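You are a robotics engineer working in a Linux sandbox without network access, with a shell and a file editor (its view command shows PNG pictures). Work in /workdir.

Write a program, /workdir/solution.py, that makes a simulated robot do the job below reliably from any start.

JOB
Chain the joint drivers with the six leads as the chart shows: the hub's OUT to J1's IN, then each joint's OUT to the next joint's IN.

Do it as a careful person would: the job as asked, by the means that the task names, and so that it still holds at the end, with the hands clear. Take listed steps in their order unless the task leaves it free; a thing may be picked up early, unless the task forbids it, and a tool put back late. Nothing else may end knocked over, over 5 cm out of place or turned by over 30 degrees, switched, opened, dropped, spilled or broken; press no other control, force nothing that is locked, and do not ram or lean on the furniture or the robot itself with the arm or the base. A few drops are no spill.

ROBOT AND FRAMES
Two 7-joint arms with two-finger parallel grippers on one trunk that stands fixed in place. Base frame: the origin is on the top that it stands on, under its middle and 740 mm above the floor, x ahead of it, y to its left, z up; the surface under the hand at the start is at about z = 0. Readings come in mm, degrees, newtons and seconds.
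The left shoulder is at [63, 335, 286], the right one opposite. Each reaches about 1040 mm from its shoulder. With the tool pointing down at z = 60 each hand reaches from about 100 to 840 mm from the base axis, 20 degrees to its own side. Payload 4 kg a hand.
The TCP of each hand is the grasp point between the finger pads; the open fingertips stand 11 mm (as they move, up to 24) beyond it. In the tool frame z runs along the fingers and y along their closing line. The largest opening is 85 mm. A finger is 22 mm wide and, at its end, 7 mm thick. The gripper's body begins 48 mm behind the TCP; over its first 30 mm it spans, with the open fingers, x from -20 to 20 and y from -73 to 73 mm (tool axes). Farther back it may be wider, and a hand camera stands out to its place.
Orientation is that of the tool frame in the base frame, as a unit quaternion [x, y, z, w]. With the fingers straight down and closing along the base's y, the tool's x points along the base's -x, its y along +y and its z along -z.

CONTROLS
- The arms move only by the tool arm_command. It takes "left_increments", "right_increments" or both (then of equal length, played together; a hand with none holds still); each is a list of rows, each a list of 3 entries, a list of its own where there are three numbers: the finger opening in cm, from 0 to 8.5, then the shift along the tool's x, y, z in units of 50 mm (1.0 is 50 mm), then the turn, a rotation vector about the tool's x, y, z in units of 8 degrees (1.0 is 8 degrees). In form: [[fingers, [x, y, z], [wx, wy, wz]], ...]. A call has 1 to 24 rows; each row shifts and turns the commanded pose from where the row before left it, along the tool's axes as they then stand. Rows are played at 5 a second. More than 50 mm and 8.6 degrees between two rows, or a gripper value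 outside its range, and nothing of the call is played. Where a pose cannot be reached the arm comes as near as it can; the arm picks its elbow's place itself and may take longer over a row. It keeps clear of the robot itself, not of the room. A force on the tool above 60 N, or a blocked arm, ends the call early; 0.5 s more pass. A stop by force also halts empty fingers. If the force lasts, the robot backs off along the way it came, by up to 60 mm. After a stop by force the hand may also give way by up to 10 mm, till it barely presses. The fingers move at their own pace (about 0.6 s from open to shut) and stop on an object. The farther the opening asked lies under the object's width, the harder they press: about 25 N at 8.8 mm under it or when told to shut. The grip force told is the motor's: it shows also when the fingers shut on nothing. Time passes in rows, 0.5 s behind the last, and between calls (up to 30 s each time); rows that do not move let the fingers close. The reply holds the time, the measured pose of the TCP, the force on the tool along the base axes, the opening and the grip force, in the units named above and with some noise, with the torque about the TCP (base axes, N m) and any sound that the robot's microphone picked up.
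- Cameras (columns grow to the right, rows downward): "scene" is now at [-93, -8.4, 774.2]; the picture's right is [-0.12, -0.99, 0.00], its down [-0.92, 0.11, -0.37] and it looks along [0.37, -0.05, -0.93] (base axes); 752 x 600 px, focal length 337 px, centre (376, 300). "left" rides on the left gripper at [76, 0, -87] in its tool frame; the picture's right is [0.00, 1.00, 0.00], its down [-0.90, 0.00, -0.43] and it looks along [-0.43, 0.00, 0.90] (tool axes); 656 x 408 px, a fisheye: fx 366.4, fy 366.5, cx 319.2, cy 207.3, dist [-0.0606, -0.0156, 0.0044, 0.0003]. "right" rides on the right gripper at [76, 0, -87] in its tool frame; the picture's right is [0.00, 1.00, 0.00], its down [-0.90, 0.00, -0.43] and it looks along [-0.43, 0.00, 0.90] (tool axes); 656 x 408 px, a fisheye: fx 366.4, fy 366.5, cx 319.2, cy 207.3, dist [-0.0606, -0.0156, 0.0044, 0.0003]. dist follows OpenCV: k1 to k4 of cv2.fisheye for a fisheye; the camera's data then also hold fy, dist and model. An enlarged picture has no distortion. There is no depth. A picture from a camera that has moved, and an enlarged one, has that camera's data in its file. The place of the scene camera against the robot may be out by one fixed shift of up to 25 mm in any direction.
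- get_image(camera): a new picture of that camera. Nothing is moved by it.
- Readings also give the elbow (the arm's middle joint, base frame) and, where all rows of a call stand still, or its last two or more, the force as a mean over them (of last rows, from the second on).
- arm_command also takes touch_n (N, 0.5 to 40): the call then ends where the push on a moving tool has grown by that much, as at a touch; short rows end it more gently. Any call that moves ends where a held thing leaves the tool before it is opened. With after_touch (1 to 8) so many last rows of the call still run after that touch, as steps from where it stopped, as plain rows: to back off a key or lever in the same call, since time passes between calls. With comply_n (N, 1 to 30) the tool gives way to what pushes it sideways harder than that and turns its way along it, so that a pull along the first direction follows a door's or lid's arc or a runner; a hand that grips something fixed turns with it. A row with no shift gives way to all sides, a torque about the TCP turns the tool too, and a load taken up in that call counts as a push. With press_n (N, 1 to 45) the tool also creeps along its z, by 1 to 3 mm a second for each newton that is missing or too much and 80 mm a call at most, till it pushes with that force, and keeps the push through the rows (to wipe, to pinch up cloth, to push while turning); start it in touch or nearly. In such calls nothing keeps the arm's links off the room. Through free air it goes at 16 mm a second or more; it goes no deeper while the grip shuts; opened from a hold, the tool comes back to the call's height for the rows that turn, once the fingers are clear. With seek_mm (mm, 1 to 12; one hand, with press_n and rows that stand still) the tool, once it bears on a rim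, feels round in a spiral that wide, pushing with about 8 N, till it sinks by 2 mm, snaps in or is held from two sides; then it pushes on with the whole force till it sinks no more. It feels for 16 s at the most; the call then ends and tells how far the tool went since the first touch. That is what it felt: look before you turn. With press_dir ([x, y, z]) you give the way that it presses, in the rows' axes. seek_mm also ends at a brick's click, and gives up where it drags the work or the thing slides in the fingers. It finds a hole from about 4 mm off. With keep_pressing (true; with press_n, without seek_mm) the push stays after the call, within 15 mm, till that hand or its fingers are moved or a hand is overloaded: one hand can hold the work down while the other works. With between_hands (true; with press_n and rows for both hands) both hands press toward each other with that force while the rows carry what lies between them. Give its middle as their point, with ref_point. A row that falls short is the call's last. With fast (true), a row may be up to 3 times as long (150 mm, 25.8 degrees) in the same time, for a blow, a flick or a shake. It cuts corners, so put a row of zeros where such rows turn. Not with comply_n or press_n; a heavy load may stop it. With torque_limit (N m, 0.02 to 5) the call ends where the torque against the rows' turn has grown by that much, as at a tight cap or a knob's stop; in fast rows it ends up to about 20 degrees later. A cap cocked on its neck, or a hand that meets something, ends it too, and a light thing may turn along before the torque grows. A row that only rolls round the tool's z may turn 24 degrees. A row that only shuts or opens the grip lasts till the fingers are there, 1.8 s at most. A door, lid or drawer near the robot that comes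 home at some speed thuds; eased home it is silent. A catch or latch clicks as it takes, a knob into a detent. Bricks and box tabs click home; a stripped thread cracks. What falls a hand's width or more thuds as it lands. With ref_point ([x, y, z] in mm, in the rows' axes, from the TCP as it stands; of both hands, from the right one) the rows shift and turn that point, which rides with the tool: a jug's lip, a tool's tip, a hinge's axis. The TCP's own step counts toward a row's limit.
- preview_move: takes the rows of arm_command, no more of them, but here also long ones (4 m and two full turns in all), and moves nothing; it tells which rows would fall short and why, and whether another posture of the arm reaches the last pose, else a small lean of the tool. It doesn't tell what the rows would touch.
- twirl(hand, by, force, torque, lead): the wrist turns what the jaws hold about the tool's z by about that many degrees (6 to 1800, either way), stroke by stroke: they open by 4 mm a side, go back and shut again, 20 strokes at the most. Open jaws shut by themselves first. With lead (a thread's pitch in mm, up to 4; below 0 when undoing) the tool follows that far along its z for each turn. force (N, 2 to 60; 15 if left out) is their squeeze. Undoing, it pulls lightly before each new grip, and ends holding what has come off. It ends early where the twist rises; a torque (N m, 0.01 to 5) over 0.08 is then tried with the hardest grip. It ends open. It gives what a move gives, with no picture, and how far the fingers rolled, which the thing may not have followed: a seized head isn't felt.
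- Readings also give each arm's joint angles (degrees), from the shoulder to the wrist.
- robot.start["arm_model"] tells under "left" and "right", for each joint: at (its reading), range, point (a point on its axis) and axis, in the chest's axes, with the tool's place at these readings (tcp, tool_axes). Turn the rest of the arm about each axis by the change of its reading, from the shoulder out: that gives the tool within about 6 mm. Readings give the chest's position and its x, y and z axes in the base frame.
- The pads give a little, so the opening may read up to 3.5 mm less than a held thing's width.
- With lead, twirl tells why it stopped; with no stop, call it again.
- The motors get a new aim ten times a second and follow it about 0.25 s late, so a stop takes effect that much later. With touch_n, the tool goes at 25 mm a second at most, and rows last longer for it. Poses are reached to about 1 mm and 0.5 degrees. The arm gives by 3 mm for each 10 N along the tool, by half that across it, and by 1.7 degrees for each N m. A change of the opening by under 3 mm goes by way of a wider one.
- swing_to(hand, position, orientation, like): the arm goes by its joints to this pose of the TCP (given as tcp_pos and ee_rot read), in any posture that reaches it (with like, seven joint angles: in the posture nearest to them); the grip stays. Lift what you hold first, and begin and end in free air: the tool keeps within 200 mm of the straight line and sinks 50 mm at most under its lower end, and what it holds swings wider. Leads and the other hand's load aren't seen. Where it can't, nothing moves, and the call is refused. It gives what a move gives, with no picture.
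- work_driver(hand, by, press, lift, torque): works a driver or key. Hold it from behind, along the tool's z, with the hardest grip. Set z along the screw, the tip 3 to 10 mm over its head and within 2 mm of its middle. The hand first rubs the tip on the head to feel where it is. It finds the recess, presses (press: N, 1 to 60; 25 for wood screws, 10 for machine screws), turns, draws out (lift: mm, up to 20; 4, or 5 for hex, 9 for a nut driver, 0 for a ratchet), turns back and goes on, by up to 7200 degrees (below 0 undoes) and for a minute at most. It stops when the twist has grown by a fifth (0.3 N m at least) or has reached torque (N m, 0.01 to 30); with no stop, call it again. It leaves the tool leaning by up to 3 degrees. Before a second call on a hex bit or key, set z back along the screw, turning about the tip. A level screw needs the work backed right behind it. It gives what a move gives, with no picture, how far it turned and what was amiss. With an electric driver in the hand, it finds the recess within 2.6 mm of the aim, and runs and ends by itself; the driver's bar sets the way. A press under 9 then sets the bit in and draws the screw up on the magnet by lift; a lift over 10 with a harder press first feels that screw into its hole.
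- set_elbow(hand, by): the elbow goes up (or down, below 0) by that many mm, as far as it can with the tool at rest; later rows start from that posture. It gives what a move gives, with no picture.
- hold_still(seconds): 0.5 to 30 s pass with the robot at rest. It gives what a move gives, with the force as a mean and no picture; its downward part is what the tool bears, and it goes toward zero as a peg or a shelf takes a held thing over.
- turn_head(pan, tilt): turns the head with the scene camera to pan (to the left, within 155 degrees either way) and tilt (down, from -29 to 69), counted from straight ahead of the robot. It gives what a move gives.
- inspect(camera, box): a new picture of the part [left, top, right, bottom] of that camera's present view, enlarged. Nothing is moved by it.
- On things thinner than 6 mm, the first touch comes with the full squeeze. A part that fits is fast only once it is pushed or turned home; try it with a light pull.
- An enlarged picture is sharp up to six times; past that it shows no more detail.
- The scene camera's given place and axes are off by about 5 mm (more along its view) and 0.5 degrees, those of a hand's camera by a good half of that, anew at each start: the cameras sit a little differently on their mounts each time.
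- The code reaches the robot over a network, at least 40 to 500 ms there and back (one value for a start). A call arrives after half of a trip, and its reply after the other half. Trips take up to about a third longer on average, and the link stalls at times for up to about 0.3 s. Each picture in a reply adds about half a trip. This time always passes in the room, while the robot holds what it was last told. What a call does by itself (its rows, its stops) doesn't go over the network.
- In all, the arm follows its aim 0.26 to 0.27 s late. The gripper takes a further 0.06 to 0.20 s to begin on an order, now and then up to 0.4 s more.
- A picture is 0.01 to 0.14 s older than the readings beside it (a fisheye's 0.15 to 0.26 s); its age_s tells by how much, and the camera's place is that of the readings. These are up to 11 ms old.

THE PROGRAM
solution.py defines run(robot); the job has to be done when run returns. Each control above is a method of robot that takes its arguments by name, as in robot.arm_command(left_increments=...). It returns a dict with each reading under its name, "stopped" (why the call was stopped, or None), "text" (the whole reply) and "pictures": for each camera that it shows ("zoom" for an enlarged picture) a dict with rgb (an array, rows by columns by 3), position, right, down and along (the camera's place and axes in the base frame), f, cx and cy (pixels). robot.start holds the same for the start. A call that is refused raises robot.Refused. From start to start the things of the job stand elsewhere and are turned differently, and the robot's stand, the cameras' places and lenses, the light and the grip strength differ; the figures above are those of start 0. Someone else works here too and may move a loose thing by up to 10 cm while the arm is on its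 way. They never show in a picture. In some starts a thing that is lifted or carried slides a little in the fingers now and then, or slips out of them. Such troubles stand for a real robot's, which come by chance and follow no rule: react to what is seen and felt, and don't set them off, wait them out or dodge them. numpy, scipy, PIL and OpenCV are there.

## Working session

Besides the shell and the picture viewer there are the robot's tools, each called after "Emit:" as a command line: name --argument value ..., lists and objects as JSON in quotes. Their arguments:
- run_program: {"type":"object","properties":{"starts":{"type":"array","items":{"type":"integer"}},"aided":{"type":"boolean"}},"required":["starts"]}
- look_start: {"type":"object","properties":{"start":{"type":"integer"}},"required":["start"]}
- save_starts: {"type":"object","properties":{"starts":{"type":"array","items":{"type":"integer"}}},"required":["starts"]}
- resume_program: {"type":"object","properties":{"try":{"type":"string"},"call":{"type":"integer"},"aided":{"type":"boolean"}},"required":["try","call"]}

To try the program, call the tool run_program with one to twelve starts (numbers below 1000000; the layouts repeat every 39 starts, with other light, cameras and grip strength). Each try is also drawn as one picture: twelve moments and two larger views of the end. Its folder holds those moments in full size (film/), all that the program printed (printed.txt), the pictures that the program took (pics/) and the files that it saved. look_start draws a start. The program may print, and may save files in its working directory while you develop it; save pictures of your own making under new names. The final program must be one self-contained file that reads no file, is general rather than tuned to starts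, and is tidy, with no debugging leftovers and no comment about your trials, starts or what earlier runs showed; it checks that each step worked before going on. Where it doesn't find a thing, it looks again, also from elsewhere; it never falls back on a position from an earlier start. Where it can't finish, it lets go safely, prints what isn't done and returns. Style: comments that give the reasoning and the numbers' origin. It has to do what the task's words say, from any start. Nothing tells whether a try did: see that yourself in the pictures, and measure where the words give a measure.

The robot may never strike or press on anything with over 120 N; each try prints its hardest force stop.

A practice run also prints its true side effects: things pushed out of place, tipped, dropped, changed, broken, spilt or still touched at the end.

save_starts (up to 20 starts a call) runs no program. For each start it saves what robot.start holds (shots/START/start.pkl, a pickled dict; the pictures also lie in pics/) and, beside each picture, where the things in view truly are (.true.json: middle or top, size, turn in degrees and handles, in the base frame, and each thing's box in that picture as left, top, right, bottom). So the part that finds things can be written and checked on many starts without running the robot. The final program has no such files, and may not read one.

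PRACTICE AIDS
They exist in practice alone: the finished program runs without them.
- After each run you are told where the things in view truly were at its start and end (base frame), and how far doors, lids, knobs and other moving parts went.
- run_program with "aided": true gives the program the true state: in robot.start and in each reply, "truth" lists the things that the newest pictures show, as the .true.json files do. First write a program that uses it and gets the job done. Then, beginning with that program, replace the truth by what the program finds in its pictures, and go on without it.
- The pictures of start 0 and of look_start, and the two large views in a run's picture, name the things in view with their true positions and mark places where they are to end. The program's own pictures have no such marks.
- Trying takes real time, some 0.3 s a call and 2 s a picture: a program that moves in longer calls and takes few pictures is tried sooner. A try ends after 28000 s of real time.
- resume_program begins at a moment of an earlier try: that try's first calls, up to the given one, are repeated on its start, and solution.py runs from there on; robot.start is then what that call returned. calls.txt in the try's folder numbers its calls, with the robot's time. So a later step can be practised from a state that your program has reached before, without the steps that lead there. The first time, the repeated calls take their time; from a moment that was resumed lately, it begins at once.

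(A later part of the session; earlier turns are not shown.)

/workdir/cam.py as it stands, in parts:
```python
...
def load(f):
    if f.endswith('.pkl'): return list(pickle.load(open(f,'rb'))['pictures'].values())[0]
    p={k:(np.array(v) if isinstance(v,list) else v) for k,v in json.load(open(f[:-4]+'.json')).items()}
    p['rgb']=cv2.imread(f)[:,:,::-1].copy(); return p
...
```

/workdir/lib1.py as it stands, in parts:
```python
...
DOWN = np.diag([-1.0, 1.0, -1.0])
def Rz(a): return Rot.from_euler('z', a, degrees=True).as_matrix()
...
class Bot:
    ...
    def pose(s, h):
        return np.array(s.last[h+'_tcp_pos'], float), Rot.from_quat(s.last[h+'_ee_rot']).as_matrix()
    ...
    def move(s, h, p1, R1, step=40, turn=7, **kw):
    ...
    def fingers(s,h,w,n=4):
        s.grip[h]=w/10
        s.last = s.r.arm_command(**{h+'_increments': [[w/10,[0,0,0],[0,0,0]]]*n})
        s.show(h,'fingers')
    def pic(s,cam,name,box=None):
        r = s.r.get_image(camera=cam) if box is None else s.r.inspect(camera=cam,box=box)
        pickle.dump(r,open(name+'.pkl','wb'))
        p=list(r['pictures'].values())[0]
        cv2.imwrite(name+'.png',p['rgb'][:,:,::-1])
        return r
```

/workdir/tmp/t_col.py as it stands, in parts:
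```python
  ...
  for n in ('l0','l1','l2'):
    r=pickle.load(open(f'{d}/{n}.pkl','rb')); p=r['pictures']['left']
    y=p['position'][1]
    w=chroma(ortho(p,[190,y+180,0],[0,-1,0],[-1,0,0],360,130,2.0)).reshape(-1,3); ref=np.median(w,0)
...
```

View /workdir/tmp/a.png

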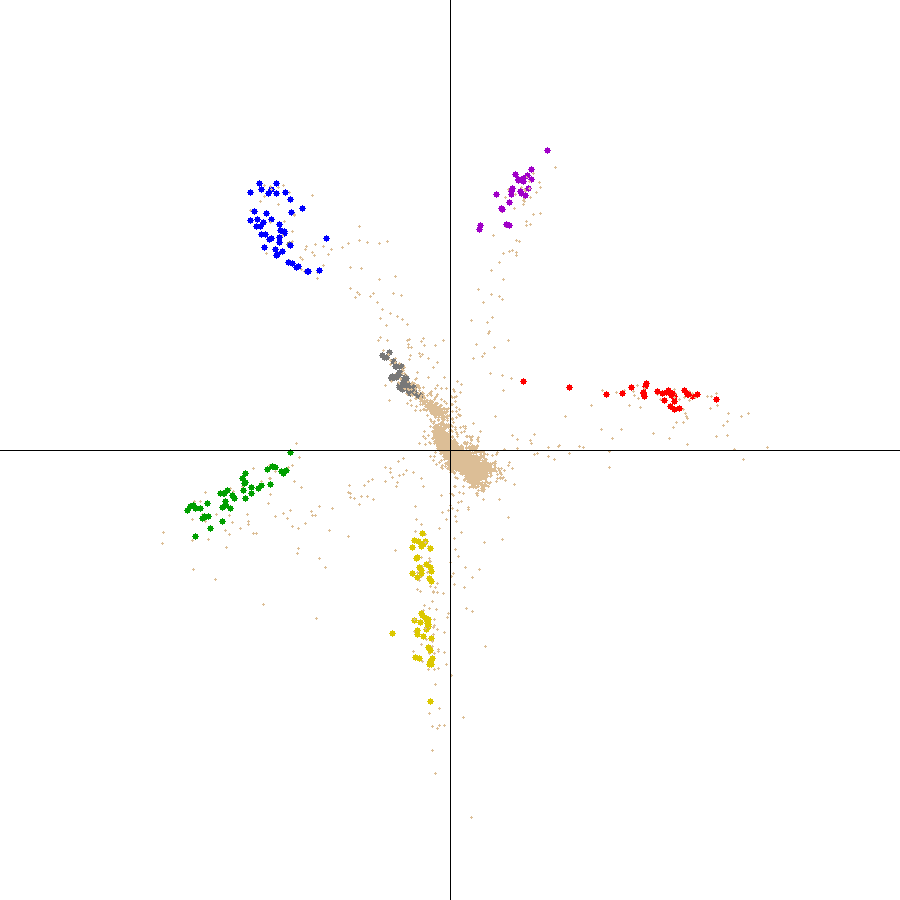

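```bash
cd /workdir && cat > src/p1_head.py <<'EOF'
"""Chain the joint drivers: HUB OUT to J1 IN, then each joint's OUT to the next one's IN.

The scene camera reads the labels on the boxes. The hand cameras measure the sockets and
the plugs. Each plug is gripped from above, carried over the leads that are already in,
and pushed into its socket until it snaps. Lengths are in mm, angles in degrees, and
places in the base frame, whose z = 0 is the bench.
"""
from collections import namedtuple

import cv2
import numpy as np
from scipy.optimize import linear_sum_assignment
from scipy.spatial.transform import Rotation

# The chart, top to bottom. A socket is (box, port).
BOXES = ["HUB", "J1", "J2", "J3", "J4", "J5", "J6"]
LINKS = [((a, "OUT"), (b, "IN")) for a, b in zip(BOXES, BOXES[1:])]

# The boxes, as measured in the hand cameras' pictures. IN lies left of a driver's middle
# and OUT right of it; the hub's one socket is in its middle.
BOX_PITCH, BOX_TOP = 86.0, 68.0
SOCKET_Z, SOCKET_ASIDE = 40.0, 18.0
SOCKET_SIZE = (14.0, 11.0)
LABEL_BEHIND_FACE = 38.0

# A plug, measured likewise. Its origin is the middle of the body's front, which meets the
# box when the plug is home. x points out through the metal nose. Each part is
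# (rear x, front x, rear half width, front half width, rear half height, front half height).
NOSE = (0.0, 12.0, 6.0, 6.0, 4.5, 4.5)
BODY = (-26.0, 0.0, 7.5, 7.5, 6.5, 6.5)
BOOT = (-36.0, -26.0, 2.6, 3.6, 2.0, 2.6)
TAIL = (-43.0, -36.0, 2.0, 2.0, 1.0, 1.0)
LYING_Z = 6.7

# Colours as (log red/green, log blue/green), less the same for the bench's wood, which
# takes out brightness and colour cast. Each runs from its palest look to its deepest.
COLOURS = {
    "wood": ((-0.01, 0.02), (0.14, -0.11)),
    "orange": ((0.33, -0.35), (1.00, -1.20)),
    "red": ((0.38, 0.20), (1.30, 0.10)),
    "white": ((-0.12, 0.20), (-0.24, 0.36)),
    "blue": ((-0.42, 0.58), (-0.85, 1.10)),
    "yellow": ((-0.10, -0.30), (-0.05, -1.30)),
    "green": ((-0.45, -0.03), (-1.20, -0.45)),
    "purple": ((0.10, 0.65), (0.40, 1.20)),
}
LEADS = [name for name in COLOURS if name not in ("wood", "orange")]

# The print on the boxes' tops, 2 mm to a character: HUB, J, and the digits 1 to 6.
FONT = """
###..###.###..###.#######. .....###. .###. ..#####.. ...#####. .#####.. ########. ..####..
###..###.###..###.######## .....###. ####. .#######. ..######. #######. ########. .######.
###..###.###..###.###..### .....###. ####. .#######. ..######. ######## ########. ########
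###..###.###..###.###..### .....###. ####. ####.#### ..######. ###..### ###...... ###..###
###..###.###..###.###..### .....###. ####. ####.#### ..######. ##...### ###...... ###..##.
###..###.###..###.###..### .....###. .###. ####.#### .#######. ....#### #######.. ###.....
########.###..###.#######. .....###. .###. .....###. .###.###. ...####. ########. ######..
########.###..###.######.. .....###. .###. .....###. .##..###. ...####. ####.###. #######.
########.###..###.#######. .....###. .###. ....####. .##..###. ...##### .#...###. ########
###..###.###..###.###..### ###..###. .###. ...####.. ###..###. ....#### .....###. ###..###
###..###.###..###.###..### ###..###. .###. ...###... ###..###. ###..### ###..###. ###..###
###..###.###..###.###..### ###..###. .###. ..###.... ######### ###..### ###..###. ###..###
###..###.###..###.###..### ###..###. .###. .####.... ######### ###..### ###..###. ###..###
###..###.########.######## ########. .###. .####.... ######### ######## ########. ########
###..###.########.######## .#######. .###. ######### .....###. #######. ########. #######.
###..###..######..#######. .######.. .###. ######### .....###. .######. .######.. .######.
"""

Plug = namedtuple("Plug", "colour x y z heading score")


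def turn(axis, degrees):
    return Rotation.from_euler(axis, degrees, degrees=True).as_matrix()


def wrap(degrees):
    return (degrees + 180.0) % 360.0 - 180.0


def place(plug):
    return np.array([plug.x, plug.y, plug.z])


EOF
cat > src/p2_see.py <<'EOF'
# ---------------------------------------------------------------------------- seeing

class Picture:
    """One picture with its camera; shift corrects the camera's given place."""

    def __init__(self, data, shift=(0.0, 0.0, 0.0)):
        self.data = data
        self.rgb = np.asarray(data["rgb"])
        self.eye = np.asarray(data["position"], float) + shift
        self.axes = np.array([data["right"], data["down"], data["along"]], float)

    def pixel(self, points):
        d = self.data
        x, y, z = np.moveaxis((np.asarray(points, float) - self.eye) @ self.axes.T, -1, 0)
        if d.get("dist") is None:
            scale = 1.0 / np.maximum(z, 1e-6)
        else:
            radius = np.maximum(np.hypot(x, y), 1e-9)
            angle = np.minimum(np.arctan2(radius, z), 1.3)
            scale = angle * np.polyval([*d["dist"][::-1], 1.0], angle ** 2) / radius
        return np.stack([d["cx"] + d["f"] * x * scale,
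                         d["cy"] + (d.get("fy") or d["f"]) * y * scale], -1)

    def sample(self, points):
        """The colours at a grid of points, and which of the points the picture shows."""
        uv = self.pixel(points).astype(np.float32)
        rgb = cv2.remap(self.rgb, uv[..., 0], uv[..., 1], cv2.INTER_LINEAR)
        height, width = self.rgb.shape[:2]
        seen = (uv >= 1).all(-1) & (uv[..., 0] < width - 2) & (uv[..., 1] < height - 2)
        return rgb.astype(np.float32), seen & rgb.any(-1)


class Plan:
    """A picture redrawn from straight above on a level plane: ahead is up, left is left."""

    def __init__(self, picture, middle, size, step, yaw=0.0):
        self.eye, self.step = picture.eye, step
        self.ahead, self.left = turn("z", yaw).T[:2]
        self.corner = np.asarray(middle, float) + (size[0] * self.ahead + size[1] * self.left) / 2
        rows, columns = np.mgrid[:int(size[0] / step) + 1, :int(size[1] / step) + 1]
        self.points = self.point(columns, rows)
        self.rgb, self.seen = picture.sample(self.points)

    def point(self, column, row):
        return self.corner - self.step * (np.multiply.outer(row, self.ahead)
                                          + np.multiply.outer(column, self.left))

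    def cell(self, points):
        """Where points at any height show in the plan, as (column, row)."""
        rays = np.asarray(points, float) - self.eye
        on_plane = self.eye + rays * ((self.corner[2] - self.eye[2]) / rays[..., 2:])
        return (self.corner - on_plane) @ np.array([self.left, self.ahead]).T / self.step


def tint(rgb):
    """Two colour ratios and the brightness, as logarithms; the 6 calms the grain in the dark."""
    log = np.log(rgb + 6.0)
    return np.stack([log[..., 0] - log[..., 1], log[..., 2] - log[..., 1], log.mean(-1)], -1)


def wood_tint(picture, row):
    """The tint of the bench, which fills most of the strip in front of the boxes."""
    plan = Plan(picture, row.point(-120.0, 0.0, 0.0), (200, 700), 3.0, row.yaw)
    values = tint(plan.rgb[plan.seen])
    brownish = (values[:, 0] > 0.05) & (values[:, 0] < 0.4) & (values[:, 1] < -0.08)
    return np.median(values[brownish] if brownish.sum() > 50 else values, axis=0)


def colour_shares(rgb, seen, wood):
    """For each colour, how surely each sample shows it (0 to 1)."""
    values = (tint(rgb) - wood).astype(np.float32)
    distances = []
    for pale, deep in np.array(list(COLOURS.values()), np.float32):
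        offset, span = values[..., :2] - pale, deep - pale
        along = np.clip(offset @ span / (span @ span), 0, 1)
        distances.append(((offset - along[..., None] * span) ** 2).sum(-1))
    weights = np.exp((np.min(distances, axis=0) - distances) / (2 * 0.07 ** 2))
    shares = dict(zip(COLOURS, weights / weights.sum(0) * seen))
    # The fingers, the mast and the hub are as colourless as the white lead, but far darker.
    shares["white"] = shares["white"] * np.clip((values[..., 2] + 0.7) / 0.3, 0, 1)
    return shares


class Row:
    """The row of boxes: the middle of its front on the bench, its yaw, its labels from the left."""

    def __init__(self, middle, yaw, labels):
        self.middle, self.yaw, self.labels = np.array([*middle[:2], 0.0]), yaw, labels

    def point(self, ahead, left, z):
        return self.middle + turn("z", self.yaw) @ [ahead, left, z]

    def local(self, point):
        return (np.asarray(point) - self.middle) @ turn("z", self.yaw)

    def aside(self, socket):
        box, port = socket
        offset = 0.0 if box == "HUB" else SOCKET_ASIDE if port == "IN" else -SOCKET_ASIDE
        return (3 - self.labels.index(box)) * BOX_PITCH + offset

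    def seated(self, socket, colour=None):
        """A plug as it sits when it is home in this socket."""
        return Plug(colour, *self.point(0.0, self.aside(socket), SOCKET_Z), self.yaw, 1.0)


def label_templates():
    lines = [line.split() for line in FONT.strip().splitlines()]
    hub, letter, *digits = [np.array([[c == "#" for c in line] for line in glyph], np.float32)
                            for glyph in zip(*lines)]
    # The hub's print is light on dark, the drivers' is dark on orange.
    images = [hub] + [1 - np.hstack([letter, digit]) for digit in digits]
    templates = []
    for image in images:
        margin = 30 - image.shape[1]
        image = np.pad(np.kron(image, np.ones((2, 2), np.float32)), ((1, 1), (margin, margin)),
                       constant_values=float(image is not hub))
        templates.append(cv2.GaussianBlur(image, (0, 0), 1.0))
    return templates


def read_row(picture):
    """Find the seven labels in a scene picture. Returns a rough Row, or None."""
    templates = label_templates()
    for yaw in (0, 8, -8, 16, -16, 24, -24):
        plan = Plan(picture, (320.0, -50.0, BOX_TOP), (400, 1100), 1.0, yaw)
        red = plan.rgb[..., 0] * plan.seen
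        matches = np.array([cv2.matchTemplate(red, t, cv2.TM_CCOEFF_NORMED) for t in templates])
        best, spots, scores = matches.max(0), [], []
        for _ in BOXES:
            r, c = np.unravel_index(best.argmax(), best.shape)
            spots.append(plan.point(c + 29.5, r + 16.5))
            scores.append(matches[:, max(r - 3, 0):r + 4, max(c - 5, 0):c + 6].max((1, 2)))
            best[max(r - 30, 0):r + 31, max(c - 55, 0):c + 56] = -1
        order = np.argsort(-np.array(spots) @ plan.left)
        spots, scores = np.array(spots)[order], np.array(scores)[order]
        # Each label occurs once, which settles look-alikes such as 5 and 6.
        slots, names = linear_sum_assignment(-scores)
        stride, middle = np.polyfit(3 - np.arange(7), spots, 1)
        astray = spots - middle - np.outer(3 - np.arange(7), stride)
        if (scores[slots, names].min() > 0.6 and np.abs(astray).max() < 6
                and abs(np.linalg.norm(stride) - BOX_PITCH) < 6):
            yaw = np.degrees(np.arctan2(-stride[0], stride[1]))
            return Row(middle - LABEL_BEHIND_FACE * turn("z", yaw)[:, 0], yaw,
                       [BOXES[n] for n in names])
    return None


def corners(part):
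    rear, front, rear_w, front_w, rear_h, front_h = part
    return np.array([(x, side * w, up * h) for x, w, h in ((rear, rear_w, rear_h), (front, front_w, front_h))
                     for side in (-1, 1) for up in (-1, 1)])


class PlugFinder:
    """Lays the outline of a plug, as the camera would see it, over the colours of a plan."""

    PARTS = np.array([corners(part) for part in (NOSE, BODY, BOOT, TAIL)])
    HALO = corners((-26.0, 4.0, 12.5, 12.5, 6.5, 6.5))

    def __init__(self, plan, wood):
        self.plan = plan
        self.shares = colour_shares(plan.rgb, plan.seen, wood)

    def outline(self, plug, shapes):
        """Masks of the shapes in a window round the plug, and that window."""
        c, s = np.cos(np.radians(plug.heading)), np.sin(np.radians(plug.heading))
        cells = self.plan.cell(shapes @ [[c, s, 0], [-s, c, 0], [0, 0, 1]] + place(plug))
        limit = self.plan.seen.shape[::-1]
        low = np.clip(np.floor(cells.min((0, 1))).astype(int) - 1, 0, np.subtract(limit, 1))
        high = np.clip(np.ceil(cells.max((0, 1))).astype(int) + 2, low + 1, limit)
        masks = []
        for shape in cells:
            # Drawn three times as fine and shrunk, so that the fit moves by less than a cell.
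            fine = np.zeros(3 * (high - low)[::-1], np.uint8)
            hull = cv2.convexHull(np.round((shape - low) * 48 + 16).astype(np.int32))
            cv2.fillConvexPoly(fine, hull, 255, shift=4)
            masks.append(cv2.resize(fine, tuple(high - low), interpolation=cv2.INTER_AREA)
                         .astype(np.float32) / 255)
        return masks, np.s_[low[1]:high[1], low[0]:high[0]]

    def evidence(self, plug):
        """Square mm that speak for this pose: lead colour on the body, bare metal on the nose."""
        (nose, *rest), window = self.outline(plug, self.PARTS)
        coloured = np.max(rest, axis=0)
        own, wood, metal = (self.shares[name][window] for name in (plug.colour, "wood", "white"))
        nose_fit = metal - wood - (own if plug.colour != "white" else 0)
        total = (coloured * (own - wood)).sum() + 0.7 * (nose * (1 - coloured) * nose_fit).sum()
        return total * self.plan.step ** 2

    def refine(self, plug, finest):
        best, stride = self.evidence(plug), 2.0
        while stride >= finest:
            moved = False
            for forward, left, swing in ((1, 0, 0), (0, 1, 0), (0, 0, 1)):
                for sign in (stride, -stride):
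                    # A swing turns the plug about the middle of its body, 13 mm behind its origin.
                    shift = turn("z", plug.heading) @ [forward * sign, (left + 0.68 * swing) * sign, 0]
                    trial = plug._replace(x=plug.x + shift[0], y=plug.y + shift[1],
                                          heading=wrap(plug.heading + 3 * swing * sign))
                    value = self.evidence(trial)
                    if value > best:
                        plug, best, moved = trial, value, True
                        break
            if not moved:
                stride /= 2
        return plug

    def rate(self, plug):
        """The plug with its score: 1 if the colour fills the body and ends at its edge."""
        (nose, body, boot, _, halo), window = self.outline(plug, np.vstack([self.PARTS, [self.HALO]]))
        own, wood = self.shares[plug.colour][window], self.shares["wood"][window]

        def mean(mask, values):
            return (mask * values).sum() / max(mask.sum(), 1.0)

        rim = halo * (1 - np.max([nose, body, boot], axis=0))
        bare_nose = mean(nose * (1 - body), wood)
        return plug._replace(score=float(mean(body, own) - mean(rim, own) - 0.5 * bare_nose
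                                         - 0.3 * mean(boot * (1 - body), 1 - own)))

    def find(self, colour, finest=0.5):
        """All plugs of this colour that lie on the plan's plane, the surest first."""
        plan, own = self.plan, self.shares[colour]
        # A body fills a 12 mm square, which no cable does, but not a 40 mm one.
        small, large = (cv2.blur(own, (int(mm / plan.step) | 1,) * 2) for mm in (12, 40))
        thick = np.where(large < 0.62, small, 0)
        found = []
        for _ in range(10):
            r, c = np.unravel_index(thick.argmax(), thick.shape)
            if thick[r, c] < 0.62:
                break
            cv2.circle(thick, (int(c), int(r)), int(14 / plan.step), 0, -1)
            guesses = [Plug(colour, *(plan.point(c, r) + turn("z", heading) @ [ahead, 0, 0]), heading, 0.0)
                       for heading in range(-180, 180, 20) for ahead in (9, 17)]
            found.append(self.rate(self.refine(max(guesses, key=self.evidence), finest)))
        plugs = []
        for plug in sorted(found, key=lambda p: -p.score):
            if plug.score > 0.4 and all(gap(plug, other) > 14 for other in plugs):
                plugs.append(plug)
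        return plugs


def body_middle(plug):
    return place(plug) - 13.0 * turn("z", plug.heading)[:, 0]


def gap(plug, other):
    return float(np.linalg.norm((body_middle(plug) - body_middle(other))[:2]))


EOF
cat > tmp/t_det.py <<'EOF'
import sys,glob,pickle,time,json
exec(open('/workdir/src/p1_head.py').read()+open('/workdir/src/p2_see.py').read())
np.set_printoptions(precision=1,suppress=True,linewidth=200)
tiles=[]
for d in sorted(glob.glob('/workdir/runs/009_start*')):
    r=pickle.load(open(d+'/s0.pkl','rb')); t0=time.time()
    row=read_row(Picture(r['pictures']['zoom']))
    print(d[-7:],row and (row.middle,round(row.yaw,2),row.labels),round(time.time()-t0,2))
    for n in ('s0','l0','l1','l2'):
        r=pickle.load(open(f'{d}/{n}.pkl','rb')); p=Picture(list(r['pictures'].values())[0])
        t0=time.time()
        wood=wood_tint(p,row)
        y=p.eye[1]
        plan=Plan(p,(130,y if n!='s0' else -50,LYING_Z),(280,480 if n!='s0' else 900),1.0)
        F=PlugFinder(plan,wood); im=plan.rgb.astype(np.uint8)[:,:,::-1].copy(); out=[]
        for c in LEADS:
            for g in F.find(c):
                tr=[t for t in r['truth'] if t['name']==c+' plug']
                ctr=place(g)-12*turn('z',g.heading)[:,0]
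                e=''
                if tr:
                    t=min(tr,key=lambda t:np.linalg.norm(ctr-t['centre'])); e=f"({(ctr-t['centre'])[0]:.1f},{(ctr-t['centre'])[1]:.1f},{wrap(g.heading-t['yaw']-90):.1f})"
                out.append(f'{c[0]}{g.score:.2f}{e}')
                for sh in F.PARTS[:3]:
                    cv2.polylines(im,[cv2.convexHull(plan.cell(sh@turn('z',g.heading).T+place(g)).round().astype(np.int32))],True,(0,0,0))
        print('  ',n,round(time.time()-t0,1),' '.join(out))
        tiles.append(im)
rows=[np.hstack(tiles[i+1:i+4]) for i in range(0,len(tiles),4)]
cv2.imwrite('/workdir/tmp/a.png',np.vstack(rows[:6]));cv2.imwrite('/workdir/tmp/b.png',np.vstack(rows[6:]))
EOF
python3 tmp/t_det.py
```

```text
_start1 (array([285.9, -62.1,   0. ]), np.float64(0.12), ['HUB', 'J2', 'J1', 'J3', 'J4', 'J6', 'J5']) 0.31
   s0 1.9 r0.87(12.0,0.9,0.5) r0.81(11.5,0.7,-1.0) w0.79(12.1,-1.0,0.5) w0.78(12.1,-0.3,-1.0) w0.66(-96.5,-64.0,-27.0) w0.47(-112.0,-105.5,154.5) b0.86(12.6,-1.9,1.0) b0.79(12.6,-2.5,0.5) y0.66(12.2,-2.6,2.0) y0.63(12.1,-2.0,0.5) g0.90(11.0,-3.5,-1.0) g0.88(12.0,-4.5,-1.0) p0.90 p0.84
   l0 1.8 r0.91(-2.1,1.3,0.5) r0.84(-2.3,1.5,0.5) w0.86(-1.9,0.9,-1.0) w0.78(-1.9,1.3,-1.0) w0.63(130.3,-36.5,122.0) w0.63(147.1,216.7,-158.0) b0.67(-1.9,0.9,-2.0) b0.64(-1.7,1.3,-2.5) y0.75(-1.9,1.5,-1.0)
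   l1 1.8 r0.80(-2.8,1.5,2.0) r0.46(-91.4,-11.6,17.0) w0.83(-2.4,1.1,0.5) w0.81(129.2,-235.3,-65.5) w0.78(-2.9,0.7,2.0) w0.76(127.2,66.9,-161.0) w0.40(-121.2,-43.5,68.0) b0.86(-2.2,1.1,0.5) b0.80(-2.3,0.7,1.0) y0.86(-2.3,2.1,0.5) y0.81(-2.5,1.5,0.5) g0.85(-2.5,1.1,-1.0) g0.76(-2.0,1.6,-1.0)
   l2 2.1 w0.74(149.2,-156.7,17.5) w0.72(149.9,-455.4,-64.0) b0.62(-7.4,1.7,6.5) y0.78(-2.9,2.4,1.0) y0.73(-3.1,1.8,-1.0) g0.78(-3.0,1.5,2.0) g0.75(-4.5,1.4,2.0) p0.89 p0.86
start13 (array([236.8, -19.6,   0. ]), np.float64(0.44), ['HUB', 'J2', 'J1', 'J3', 'J4', 'J6', 'J5']) 0.24
   s0 2.3 r0.87(9.3,-2.8,2.0) r0.86(9.2,-1.0,2.0) w0.87(-136.5,-87.1,-14.0) w0.75(10.3,-5.9,-180.0) w0.75(9.2,-4.8,-180.0) w0.47(-133.2,-177.8,176.5) b0.91(8.5,-8.0,0.0) y0.84(11.5,-11.3,1.0) y0.74(10.6,-9.8,1.0) g0.87(12.0,-14.8,-1.0) g0.85(13.3,-15.6,-1.5) p0.91 p0.85
   l0 2.0 r0.90(-1.7,-2.1,0.5) r0.85(-2.1,-1.4,2.0) w0.80(118.5,141.7,-152.5) w0.76(-2.2,-3.0,178.5) w0.70(-3.1,-3.6,-180.0) b0.80(-2.0,-4.3,-3.0) b0.79(-2.0,-3.6,-1.5) y0.78(-2.0,-3.4,-0.5) y0.75(-1.5,-3.9,-0.5)
   l1 1.8 r0.43(0.7,5.3,106.5) w0.77(-2.9,-2.2,0.0) w0.72(112.4,-305.0,-54.0) w0.70(-4.0,-2.6,3.0) w0.68(110.3,-7.5,29.0) b0.88(-2.8,-2.8,0.0) b0.70(-3.0,-2.5,1.5) y0.85(-2.9,-2.7,-0.5) y0.84(-2.4,-2.5,-0.5) g0.84(-1.7,-4.3,-1.0) g0.78(-1.7,-4.1,0.0) p0.76
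   l2 1.8 w0.41(129.8,-234.5,-5.0) y0.77(-3.3,-3.3,1.5) y0.60(-70.9,-14.2,24.0) g0.89(-2.1,-4.1,0.0) g0.83(-2.8,-4.6,0.5) p0.91 p0.91
start18 (array([272.8, -65. ,   0. ]), np.float64(-0.12), ['HUB', 'J2', 'J1', 'J3', 'J4', 'J6', 'J5']) 0.27
   s0 2.5 r0.85(-2.4,3.1,1.5) r0.83(-2.0,3.8,1.5) w0.90(-3.1,0.5,0.0) w0.87(-3.9,-0.5,0.0) w0.67(-115.3,-29.5,11.0) b0.89(-1.5,-3.1,-0.5) b0.88(-1.9,-4.2,-0.5) y0.46(-3.9,-6.0,1.0) y0.44(-3.7,-4.9,0.5) g0.90(-2.5,-7.3,-0.5) g0.90(-2.5,-8.8,-0.5) p0.92 p0.91
   l0 1.4 r0.87(-5.8,2.8,0.0) r0.87(-5.6,2.0,0.0) w0.86(-6.9,0.5,0.0) w0.86(-7.5,-0.8,-1.5) w0.74(-107.1,-127.4,9.0) w0.73(125.5,209.8,58.5) w0.68(140.5,-54.3,-26.0) b0.68(-6.9,-1.8,-2.0) b0.65(-7.0,-1.8,-2.0)
   l1 2.0 r0.73(-5.2,6.4,10.5) w0.88(-6.1,3.5,0.0) w0.82(-6.2,4.1,0.0) w0.81(124.6,9.6,-124.5) w0.76(136.6,-255.3,154.0) b0.89(-5.5,1.0,-0.5) b0.84(-5.5,1.3,-0.5) y0.50(-6.0,0.4,0.5) y0.48(-5.8,-0.1,-0.5) g0.82(-6.0,-0.9,-2.0) g0.76(-6.0,-1.4,-2.0) p0.84 p0.42
   l2 1.5 w0.78(156.2,-161.2,72.5) w0.74(157.9,-476.9,-23.0) b0.66(-5.5,4.4,1.0) y0.50(-6.7,4.5,0.5) y0.44(-6.9,4.6,2.5) g0.90(-5.6,1.7,1.0) g0.81(-5.7,2.9,1.0) p0.93 p0.90
start21 (array([ 243.6, -120.1,    0. ]), np.float64(0.07), ['HUB', 'J2', 'J1', 'J3', 'J4', 'J6', 'J5']) 0.18
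   s0 2.0 r0.85(19.0,-3.8,1.0) r0.81(19.6,-4.1,1.0) r0.51(115.0,-256.5,-37.5) w0.88(18.1,-4.8,0.5) w0.77(-66.6,25.4,11.0) w0.73(-64.0,-64.5,-176.5) b0.85(18.8,-8.8,-1.5) b0.81(19.0,-9.2,-1.0) y0.79(19.5,-13.0,1.0) y0.76(19.7,-10.6,-1.0) g0.84(19.0,-14.5,-2.5) g0.82(20.0,-13.9,-1.5) p0.49
   l0 1.0 r0.89(-1.2,2.8,1.0) r0.89(-2.0,2.3,1.0) w0.79(-0.9,3.0,-1.0) w0.72(-0.5,2.1,-1.0) b0.79(-1.2,-0.0,-6.0) b0.59(-1.8,-0.3,-1.5)
   l1 1.4 r0.82(-2.6,0.6,1.0) r0.79(-4.8,-0.5,4.0) w0.80(-2.0,1.9,2.0) w0.80(-1.4,1.1,0.5) w0.76(171.4,67.2,48.0) w0.72(177.8,-183.2,-35.0) b0.86(-1.5,0.2,0.0) b0.81(-1.2,1.0,0.5) y0.80(-1.5,1.0,-1.0) y0.78(-1.0,0.5,-0.5) g0.65(-0.5,0.5,0.0)
   l2 1.5 r0.53(94.1,-410.6,-31.5) w0.82(194.1,-99.4,62.0) w0.58(197.4,-393.2,19.0) b0.64(-2.7,0.4,3.0) b0.60(-3.0,1.5,2.0) y0.85(-2.5,1.8,1.0) y0.78(-2.5,2.9,2.0) g0.90(-1.9,2.6,-1.0) g0.89(-1.5,1.7,0.0) p0.82 p0.73
start25 (array([292.6, -50.3,   0. ]), np.float64(0.4), ['HUB', 'J2', 'J1', 'J3', 'J4', 'J6', 'J5']) 0.17
   s0 1.7 r0.84(16.3,14.5,1.5) r0.83(15.8,14.3,1.5) w0.79(-194.9,-21.0,16.5) w0.77(17.7,12.2,-179.0) w0.77(18.6,13.3,-177.5) w0.53(-190.5,-111.0,9.0) b0.85(17.5,10.0,1.0) b0.83(17.5,9.0,1.0) y0.69(19.0,8.0,1.5) y0.64(19.5,8.5,0.0) g0.80(20.0,6.3,0.0) g0.76(21.0,5.7,-1.5) p0.87 p0.87
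   l0 1.0 r0.89(-4.4,0.2,0.0) r0.83(-4.9,1.0,0.0) w0.88(-5.5,0.6,1.0) w0.83(-5.3,0.9,-0.5) w0.71(47.8,-52.4,152.0) w0.65(33.1,196.0,-122.0) b0.62(-6.0,0.3,-2.0) b0.56(-5.5,0.8,-2.0)
   l1 1.3 r0.74(-5.8,-0.7,1.5) r0.49(-60.3,36.6,166.0) w0.82(45.5,-253.7,-30.5) w0.77(-5.8,-1.2,1.0) w0.69(-6.1,-0.2,-180.0) w0.69(33.8,-4.1,-129.5) b0.79(-6.0,-0.9,-0.5) b0.78(-6.0,-0.8,1.0) y0.85(-5.5,-0.9,0.0) y0.79(-5.5,-0.4,0.0) g0.71(-5.0,-1.7,-1.5) g0.68(-4.6,-0.8,-1.5)
   l2 1.4 w0.74(63.3,-466.0,-28.0) w0.73(64.0,-173.8,56.5) b0.55(-7.0,-1.7,4.0) y0.79(-6.5,-1.3,0.0) y0.75(-7.0,-2.3,0.0) g0.89(-5.5,-0.7,0.0) g0.85(-6.0,-1.7,1.5) p0.91 p0.85
start27 (array([ 265.9, -105.8,    0. ]), np.float64(-0.45), ['HUB', 'J2', 'J1', 'J3', 'J4', 'J6', 'J5']) 0.18
   s0 2.7 r0.90(-6.1,8.3,-0.5) r0.88(-6.4,7.0,-1.0) w0.89(-6.7,7.5,0.0) w0.65(-7.3,6.7,0.5) w0.56(-100.7,-33.8,36.0) w0.48(-115.0,54.0,-164.0) b0.82(-6.3,6.6,0.0) b0.77(-5.8,7.3,0.0) y0.79(-7.4,3.1,-0.5) y0.78(-6.9,4.0,1.0) g0.84(-7.5,3.2,-1.0) g0.79(-8.5,2.5,-1.0) p0.85 p0.85
   l0 1.4 r0.91(0.2,3.5,0.5) r0.90(0.1,3.3,-0.5) w0.83(-0.9,4.6,0.0) w0.74(-0.2,4.8,-1.0) w0.69(131.0,-16.9,158.5) b0.75(-1.9,5.9,-1.5) b0.67(-2.0,5.7,-3.0)
   l1 1.9 r0.80(0.6,2.8,-1.0) r0.79(1.3,2.7,1.0) w0.87(0.6,3.7,0.5) w0.86(0.5,3.9,0.0) w0.78(150.3,-162.7,-18.0) w0.69(131.1,76.8,60.0) w0.43(-101.5,4.7,108.0) b0.80(-0.0,3.9,0.0) b0.72(0.2,4.6,2.0) y0.83(-1.0,3.1,-2.0) y0.82(-0.6,2.9,0.0) g0.67(-0.6,4.3,-1.0) g0.66(-1.0,3.2,-4.0) g0.44(-70.2,-14.0,-164.0)
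   l2 1.7 w0.83(169.8,-390.8,-37.5) b0.71(-0.0,4.7,0.0) y0.82(-1.0,2.5,1.5) y0.79(0.0,2.5,1.5) g0.91(-1.0,2.9,0.5) g0.89(-0.1,2.8,0.5) p0.86 p0.80
start31 (array([270.9, -70.1,   0. ]), np.float64(0.45), ['HUB', 'J2', 'J1', 'J3', 'J4', 'J6', 'J5']) 0.25
   s0 1.9 r0.86(-4.5,-10.2,0.5) r0.81(-3.0,-9.7,-1.5) w0.91(-2.1,-9.1,2.0) w0.90(-1.8,-8.9,0.0) w0.61(-184.0,-27.5,-160.0) w0.57(-175.5,-115.9,29.0) b0.87(-2.5,-10.7,-0.5) b0.84(-2.0,-10.8,0.5) y0.77(-1.6,-10.5,-0.5) y0.75(-1.5,-10.0,-1.5) g0.88(0.0,-13.2,-180.0) g0.87(0.0,-13.0,178.0) p0.90 p0.89
   l0 1.7 r0.81(-6.6,-0.8,-1.0) r0.80(-6.0,-0.3,0.0) w0.89(-6.5,-0.5,0.5) w0.86(-6.7,-0.6,-1.5) w0.77(45.4,217.1,62.0) w0.68(68.2,-49.3,160.0) w0.41(-171.8,-116.7,7.5) b0.69(-7.0,-2.2,-2.0) b0.61(-7.5,-2.2,-2.5) y0.65(-63.3,22.6,-18.5)
   l1 2.5 r0.79(-6.2,1.0,0.0) r0.65(-7.0,0.1,2.0) w0.87(-5.8,1.2,0.0) w0.84(-5.8,1.3,2.0) w0.84(45.8,13.6,63.5) w0.79(69.2,-248.4,160.0) b0.87(-6.9,-1.2,0.5) b0.82(-6.8,-1.3,-0.5) y0.84(-7.0,-0.8,-0.5) y0.80(-6.5,-0.8,0.0) g0.76(-7.6,-5.5,178.5) g0.75(-6.0,-3.3,176.5) g0.56(-102.2,-48.7,41.0) p0.83 p0.78
   l2 1.5 w0.75(87.0,-465.4,166.0) w0.69(86.3,-162.0,-121.5) b0.59(-7.8,1.3,3.5) y0.87(-8.0,2.2,1.0) y0.80(-6.8,1.2,1.5) y0.64(-135.0,91.6,163.0) g0.93(-6.9,-0.1,-179.0) g0.93(-7.0,-0.7,-180.0) p0.91 p0.90
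start33 (array([268.1, -43.4,   0. ]), np.float64(-0.14), ['HUB', 'J2', 'J1', 'J3', 'J4', 'J6', 'J5']) 0.17
   s0 1.6 r0.89(-3.5,17.5,0.5) r0.86(-4.3,17.8,-1.0) w0.72(-4.3,16.0,-0.5) w0.57(-106.5,10.0,178.0) w0.57(-104.3,-26.1,12.0) b0.87(-3.7,18.3,0.5) b0.80(-4.5,16.9,1.0) y0.77(-4.0,16.8,1.0) y0.75(-4.5,17.5,-0.5) g0.88(-5.4,16.5,-0.5) g0.88(-5.1,16.4,-1.0) p0.88 p0.84
   l0 1.4 r0.88(-1.1,-1.5,0.5) r0.86(-1.3,-1.0,0.5) w0.64(155.5,266.6,-143.5) w0.62(-2.6,-3.1,175.0) w0.59(-93.3,-56.2,-5.5) b0.78(-1.3,-0.2,0.5) b0.66(-1.9,-1.5,-1.0) y0.71(-1.5,-0.4,-0.5) y0.60(-46.1,9.0,-5.0)
   l1 1.7 r0.80(-2.5,-1.6,0.5) r0.46(-52.2,-9.3,17.0) w0.85(-1.4,-2.3,1.0) w0.76(147.8,-185.2,-48.0) w0.68(151.3,62.6,35.0) w0.62(-2.0,-1.2,1.0) w0.44(-103.1,-33.5,-95.0) w0.44(-107.1,-0.7,85.0) b0.70(-2.5,-1.6,2.0) b0.68(-2.1,-0.4,2.0) y0.82(-1.9,-1.0,1.0) y0.81(-1.6,-1.1,1.0) g0.80(-2.1,-2.8,-3.5) g0.75(-1.4,-2.7,-2.5) p0.69 p0.67
   l2 1.7 w0.61(-36.4,-476.0,173.5) w0.60(77.7,-476.1,175.5) y0.75(-0.8,0.2,1.0) y0.70(-0.7,0.1,1.0) g0.92(-1.4,-0.4,-1.0) g0.87(-1.7,-0.4,-0.5) p0.89 p0.82
start35 (array([215.9, -80.2,   0. ]), np.float64(-0.07), ['HUB', 'J2', 'J1', 'J3', 'J4', 'J6', 'J5']) 0.25
   s0 2.3 r0.87(-4.7,-20.9,1.0) r0.83(-4.4,-21.1,1.5) w0.89(-4.1,-21.3,0.0) w0.85(-5.6,-20.9,0.0) w0.72(-118.3,-128.7,-9.5) w0.72(-123.0,-39.4,158.5) b0.83(-5.4,-19.7,0.5) y0.79(-6.0,-20.5,0.0) y0.63(-5.5,-19.9,0.0) g0.87(-5.8,-19.6,-0.5) g0.86(-5.4,-19.4,-0.5) p0.90 p0.86
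   l0 1.4 r0.90(-2.2,1.7,1.0) r0.87(-3.0,1.1,1.0) w0.91(-2.2,-0.2,0.0) w0.79(-3.3,-1.0,-1.5) b0.75(-3.6,0.1,-1.0) b0.57(-4.0,-1.2,-4.0) y0.70(-2.0,-0.3,-1.5)
   l1 1.6 r0.76(-4.3,1.8,1.0) r0.45(130.5,-178.0,19.5) w0.83(-4.2,0.7,0.0) w0.76(-3.6,0.9,1.5) w0.74(131.9,61.0,26.0) w0.72(133.1,-240.9,-58.5) b0.86(-4.8,0.8,1.0) b0.86(-4.5,1.1,0.5) y0.86(-3.0,-0.3,0.0) y0.79(-3.0,1.2,0.0) g0.77(-3.2,-0.6,-0.5) g0.71(-2.7,-0.7,-2.0) p0.44
   l2 1.7 w0.75(152.8,-158.3,23.0) w0.70(150.9,-459.5,-57.0) b0.68(-4.4,-1.0,-0.5) y0.75(-3.5,0.2,1.5) y0.73(-3.5,1.2,1.5) y0.40(81.9,3.4,-72.0) g0.93(-3.4,0.8,1.0) g0.81(-3.4,0.8,1.0) p0.91 p0.90
start36 (array([279.5, -40.1,   0. ]), np.float64(-0.14), ['HUB', 'J2', 'J1', 'J3', 'J4', 'J6', 'J5']) 0.19
   s0 2.1 r0.91(5.1,24.1,0.0) r0.89(5.1,24.9,1.5) w0.80(-96.9,23.2,-16.0) w0.72(3.7,20.8,1.0) w0.69(3.6,19.8,0.5) w0.49(-99.2,-14.7,-4.0) b0.87(5.1,20.9,-0.5) b0.85(5.5,20.2,-0.5) y0.83(4.5,18.5,-2.0) y0.82(4.1,18.7,0.0) g0.87(3.6,17.4,-1.0) g0.85(3.5,16.5,0.0) p0.90 p0.89
   l0 1.1 r0.89(-1.8,-4.1,0.0) r0.86(-1.9,-4.8,0.0) w0.79(-1.9,-5.4,-2.0) w0.75(-1.0,-5.2,-2.5) w0.53(-100.8,-48.8,160.0) b0.62(-1.7,-4.6,-2.0) b0.59(-1.4,-4.5,-2.0)
   l1 1.9 r0.81(-2.9,-5.4,1.5) r0.80(-2.7,-5.7,3.5) w0.83(-2.3,-5.1,1.0) w0.77(158.3,67.6,24.0) w0.76(-1.6,-4.4,0.5) w0.75(146.0,-175.6,-61.0) w0.45(-92.2,-48.4,74.0) b0.78(-2.5,-4.5,-0.5) b0.76(-2.9,-4.9,1.0) y0.85(-2.9,-4.4,0.0) y0.79(-2.0,-4.4,-2.0) g0.74(-2.0,-4.3,0.5) g0.71(-1.5,-5.4,-1.5)
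   l2 1.5 w0.84(161.9,-97.7,34.0) w0.84(163.2,-394.5,-64.0) w0.74(-3.1,-4.7,6.5) w0.65(34.3,-468.9,162.5) w0.65(-29.9,-468.9,-18.5) w0.63(7.3,-469.4,164.0) w0.60(68.6,-469.3,162.5) b0.53(-3.6,-6.3,2.5) y0.82(-3.3,-4.5,1.0) y0.75(-3.5,-5.7,1.5) g0.90(-2.5,-5.0,1.5) g0.77(-2.0,-4.4,2.0) p0.91 p0.88
_start8 (array([245.1,  -8.8,   0. ]), np.float64(0.28), ['HUB', 'J2', 'J1', 'J3', 'J4', 'J6', 'J5']) 0.19
   s0 2.2 r0.89(19.3,5.3,1.0) r0.89(18.6,6.1,1.0) w0.91(17.5,4.1,0.5) w0.90(18.1,3.0,0.5) w0.75(-39.0,-56.0,173.0) w0.66(-39.4,-146.3,-11.5) b0.92(18.6,2.6,0.0) y0.82(20.7,-1.4,0.5) y0.76(19.9,-0.5,1.5) y0.54(-127.6,-69.0,-157.0) g0.89(20.6,-2.4,1.0) g0.89(19.9,-2.8,0.0) p0.84 p0.81
   l0 1.6 r0.91(-5.6,-4.2,1.0) r0.88(-5.7,-3.4,1.0) w0.83(202.0,164.4,34.0) w0.79(-6.4,-4.6,-1.0) w0.78(-6.0,-4.8,-1.0) b0.79(-6.5,-5.3,-1.5) b0.78(-5.9,-5.4,-1.5) y0.79(-6.1,-6.8,0.0)
   l1 1.5 r0.52(-6.5,-1.9,4.0) w0.76(195.5,-294.0,130.0) w0.72(-7.5,-1.0,4.0) w0.69(-8.2,-2.4,179.5) w0.42(-52.0,-94.7,82.0) b0.89(-6.9,-3.1,0.0) b0.79(-6.9,-2.7,1.5) y0.87(-5.3,-5.3,0.5) y0.80(-6.4,-4.5,0.0) g0.80(-5.6,-5.5,-0.5) g0.75(-6.1,-5.3,-1.5)
   l2 2.2 w0.65(212.7,-210.0,30.0) y0.76(-5.9,-2.8,2.0) y0.69(-6.6,-1.3,3.0) g0.91(-7.2,-2.0,1.5) g0.85(-6.4,-2.5,1.0) p0.93 p0.91
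_start9 (array([244.5,  -7.2,   0. ]), np.float64(-0.0), ['HUB', 'J2', 'J1', 'J3', 'J4', 'J6', 'J5']) 0.27
   s0 2.7 r0.88(18.5,6.3,1.0) r0.87(19.0,6.4,0.0) w0.93(20.5,5.5,0.0) w0.90(20.6,6.5,0.0) w0.82(-113.5,-65.0,-1.5) w0.75(-113.5,-154.5,-3.0) b0.89(19.8,4.3,0.0) b0.87(19.6,3.3,-0.5) y0.80(20.0,1.5,1.5) y0.74(20.1,3.2,0.0) g0.88(20.0,0.1,-0.5) g0.87(20.7,-0.5,-0.5) p0.87 p0.82
   l0 1.4 r0.70(-3.8,-1.9,0.0) r0.58(-3.5,-1.4,1.0) w0.89(-3.5,-1.7,0.0) w0.86(-3.9,-1.7,0.0) w0.82(121.5,148.4,37.0) b0.73(-4.1,-1.9,-1.5) b0.60(-4.5,-1.6,-2.0) y0.77(-4.4,-1.9,-6.0) y0.73(-3.5,-1.2,-1.5)
   l1 1.6 r0.72(-4.5,-0.8,1.0) r0.67(-4.0,-2.2,1.5) r0.49(248.0,-302.3,-2.0) w0.80(118.4,-294.5,-46.0) w0.73(-3.9,-1.4,1.5) w0.62(-5.6,-1.2,-180.0) b0.74(-4.0,-1.9,1.5) b0.74(-4.4,-1.5,1.0) y0.85(-4.0,-1.7,0.0) y0.84(-3.5,-1.2,0.0) g0.73(-4.1,-1.3,-2.0) g0.70(-2.9,-0.8,-2.0)
   l2 2.0 w0.75(135.9,-513.2,-43.0) w0.61(137.3,-223.4,23.0) w0.43(-133.9,-126.2,44.5) y0.75(-3.7,-5.6,0.5) y0.71(-3.3,-4.8,5.0) g0.89(-3.2,-4.3,1.0) g0.75(-4.1,-4.8,1.0) p0.90 p0.86
```

```bash
cd /workdir && python3 - <<'EOF'
s=open('src/p1_head.py').read()
a=s.index('FONT = """\n')+11; b=s.index('"""',a)
L=[l.split() for l in s[a:b].strip().split('\n')]
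L=[[l[0],l[1],l[2],l[3],l[5],l[4],l[6],l[7]] for l in L]
s=s[:a]+''.join(' '.join(l)+'\n' for l in L)+s[b:]
open('src/p1_head.py','w').write(s)
print(s[a:a+1500])
EOF
cat src/p1_head.py src/p2_see.py > solution.py; sed 1d lib1.py | sed 's/^def R\([xyz]\)(a)/def R\1(a)/' > tmp/l.py; (echo "import pickle,time"; cat tmp/l.py) >> solution.py; cat >> solution.py <<'EOF'
Bot.show=lambda *a,**k:None
def run(robot):
    b=Bot(robot)
    for h,s in (('left',1),('right',-1)):
        p,R=b.pose(h)
        b.move(h,[p[0],p[1],max(p[2],380)],R)
        b.swing(h,[330,s*600,380],Rz(90*s)@DOWN,[-45,10,0,80,0,90,135])
    r=b.pic('scene','s0')
    row=read_row(Picture(r['pictures']['scene'])); print(row.middle,row.yaw,''.join(row.labels))
    tr=[t for t in r['truth'] if t['name'].endswith('plug')]
    face=218 if row.middle[0]<250 else 268
    for h,s in (('right',-1),('left',1)):
        b.swing(h,[face-30,-s*40,260],DOWN,[60,10,0,100,0,70,120])
        b.move(h,[face-15,-s*30,150],DOWN)
        b.pic(h,h+'_r0')
        b.move(h,[face-15,-s*170,150],DOWN)
        b.pic(h,h+'_r1')
        b.pic(h,h+'_r1z',[220,200,420,400])
        c=[t for t in tr if t['centre'][0]>125 and 20<-s*t['centre'][1]<300 and abs(t['yaw']+90)<40]
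        if not c: c=[dict(centre=[150,-s*150,7],yaw=-90)]
        t=c[0]; R=Rz(t['yaw']+90)@DOWN
        b.grip[h]=0
        b.move(h,np.array(t['centre'])+[0,0,140],R)
        b.fingers(h,0,3)
        b.pic(h,h+'_c0')
        b.pic(h,h+'_c0z',[260,200,380,320])
        b.grip[h]=8.5
        b.move(h,np.array(t['centre'])+[0,0,70],R)
        b.fingers(h,85,3)
        r=b.pic(h,h+'_p0')
        uv=Picture(r['pictures'][h]).pixel(np.array(t['centre'],float))
        b.pic(h,h+'_p0z',[int(uv[0]-70),int(uv[1]-70),int(uv[0]+70),int(uv[1]+70)])
        pickle.dump(b.last,open(h+'_p0_last.pkl','wb'))
        b.move(h,[face-30,-s*40,300],DOWN)
        if h=='right': b.swing(h,[330,s*600,380],Rz(90*s)@DOWN,[-45,10,0,80,0,90,135])
EOF
python3 -c "exec(open('/workdir/solution.py').read())"
```

```text
###..###.###..###.#######. .....###. .###. ..#####.. .#####.. ...#####. ########. ..####..
###..###.###..###.######## .....###. ####. .#######. #######. ..######. ########. .######.
###..###.###..###.###..### .....###. ####. .#######. ######## ..######. ########. ########
###..###.###..###.###..### .....###. ####. ####.#### ###..### ..######. ###...... ###..###
###..###.###..###.###..### .....###. ####. ####.#### ##...### ..######. ###...... ###..##.
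###..###.###..###.###..### .....###. .###. ####.#### ....#### .#######. #######.. ###.....
########.###..###.#######. .....###. .###. .....###. ...####. .###.###. ########. ######..
########.###..###.######.. .....###. .###. .....###. ...####. .##..###. ####.###. #######.
########.###..###.#######. .....###. .###. ....####. ...##### .##..###. .#...###. ########
###..###.###..###.###..### ###..###. .###. ...####.. ....#### ###..###. .....###. ###..###
###..###.###..###.###..### ###..###. .###. ...###... ###..### ###..###. ###..###. ###..###
###..###.###..###.###..### ###..###. .###. ..###.... ###..### ######### ###..###. ###..###
###..###.###..###.###..### ###..###. .###. .####.... ###..### ######### ###..###. ###..###
###..###.########.######## ########. .###. .####.... ######## ######### ########. ########
###..###.########.######## .#######. .###. ######### #######. .....###. ########. #######.
###..###..######..#######. .######.. .###. ######### .######. .....###. .######.. .######.
"""

Plug = namedtuple("Plug", "colour x y z
```

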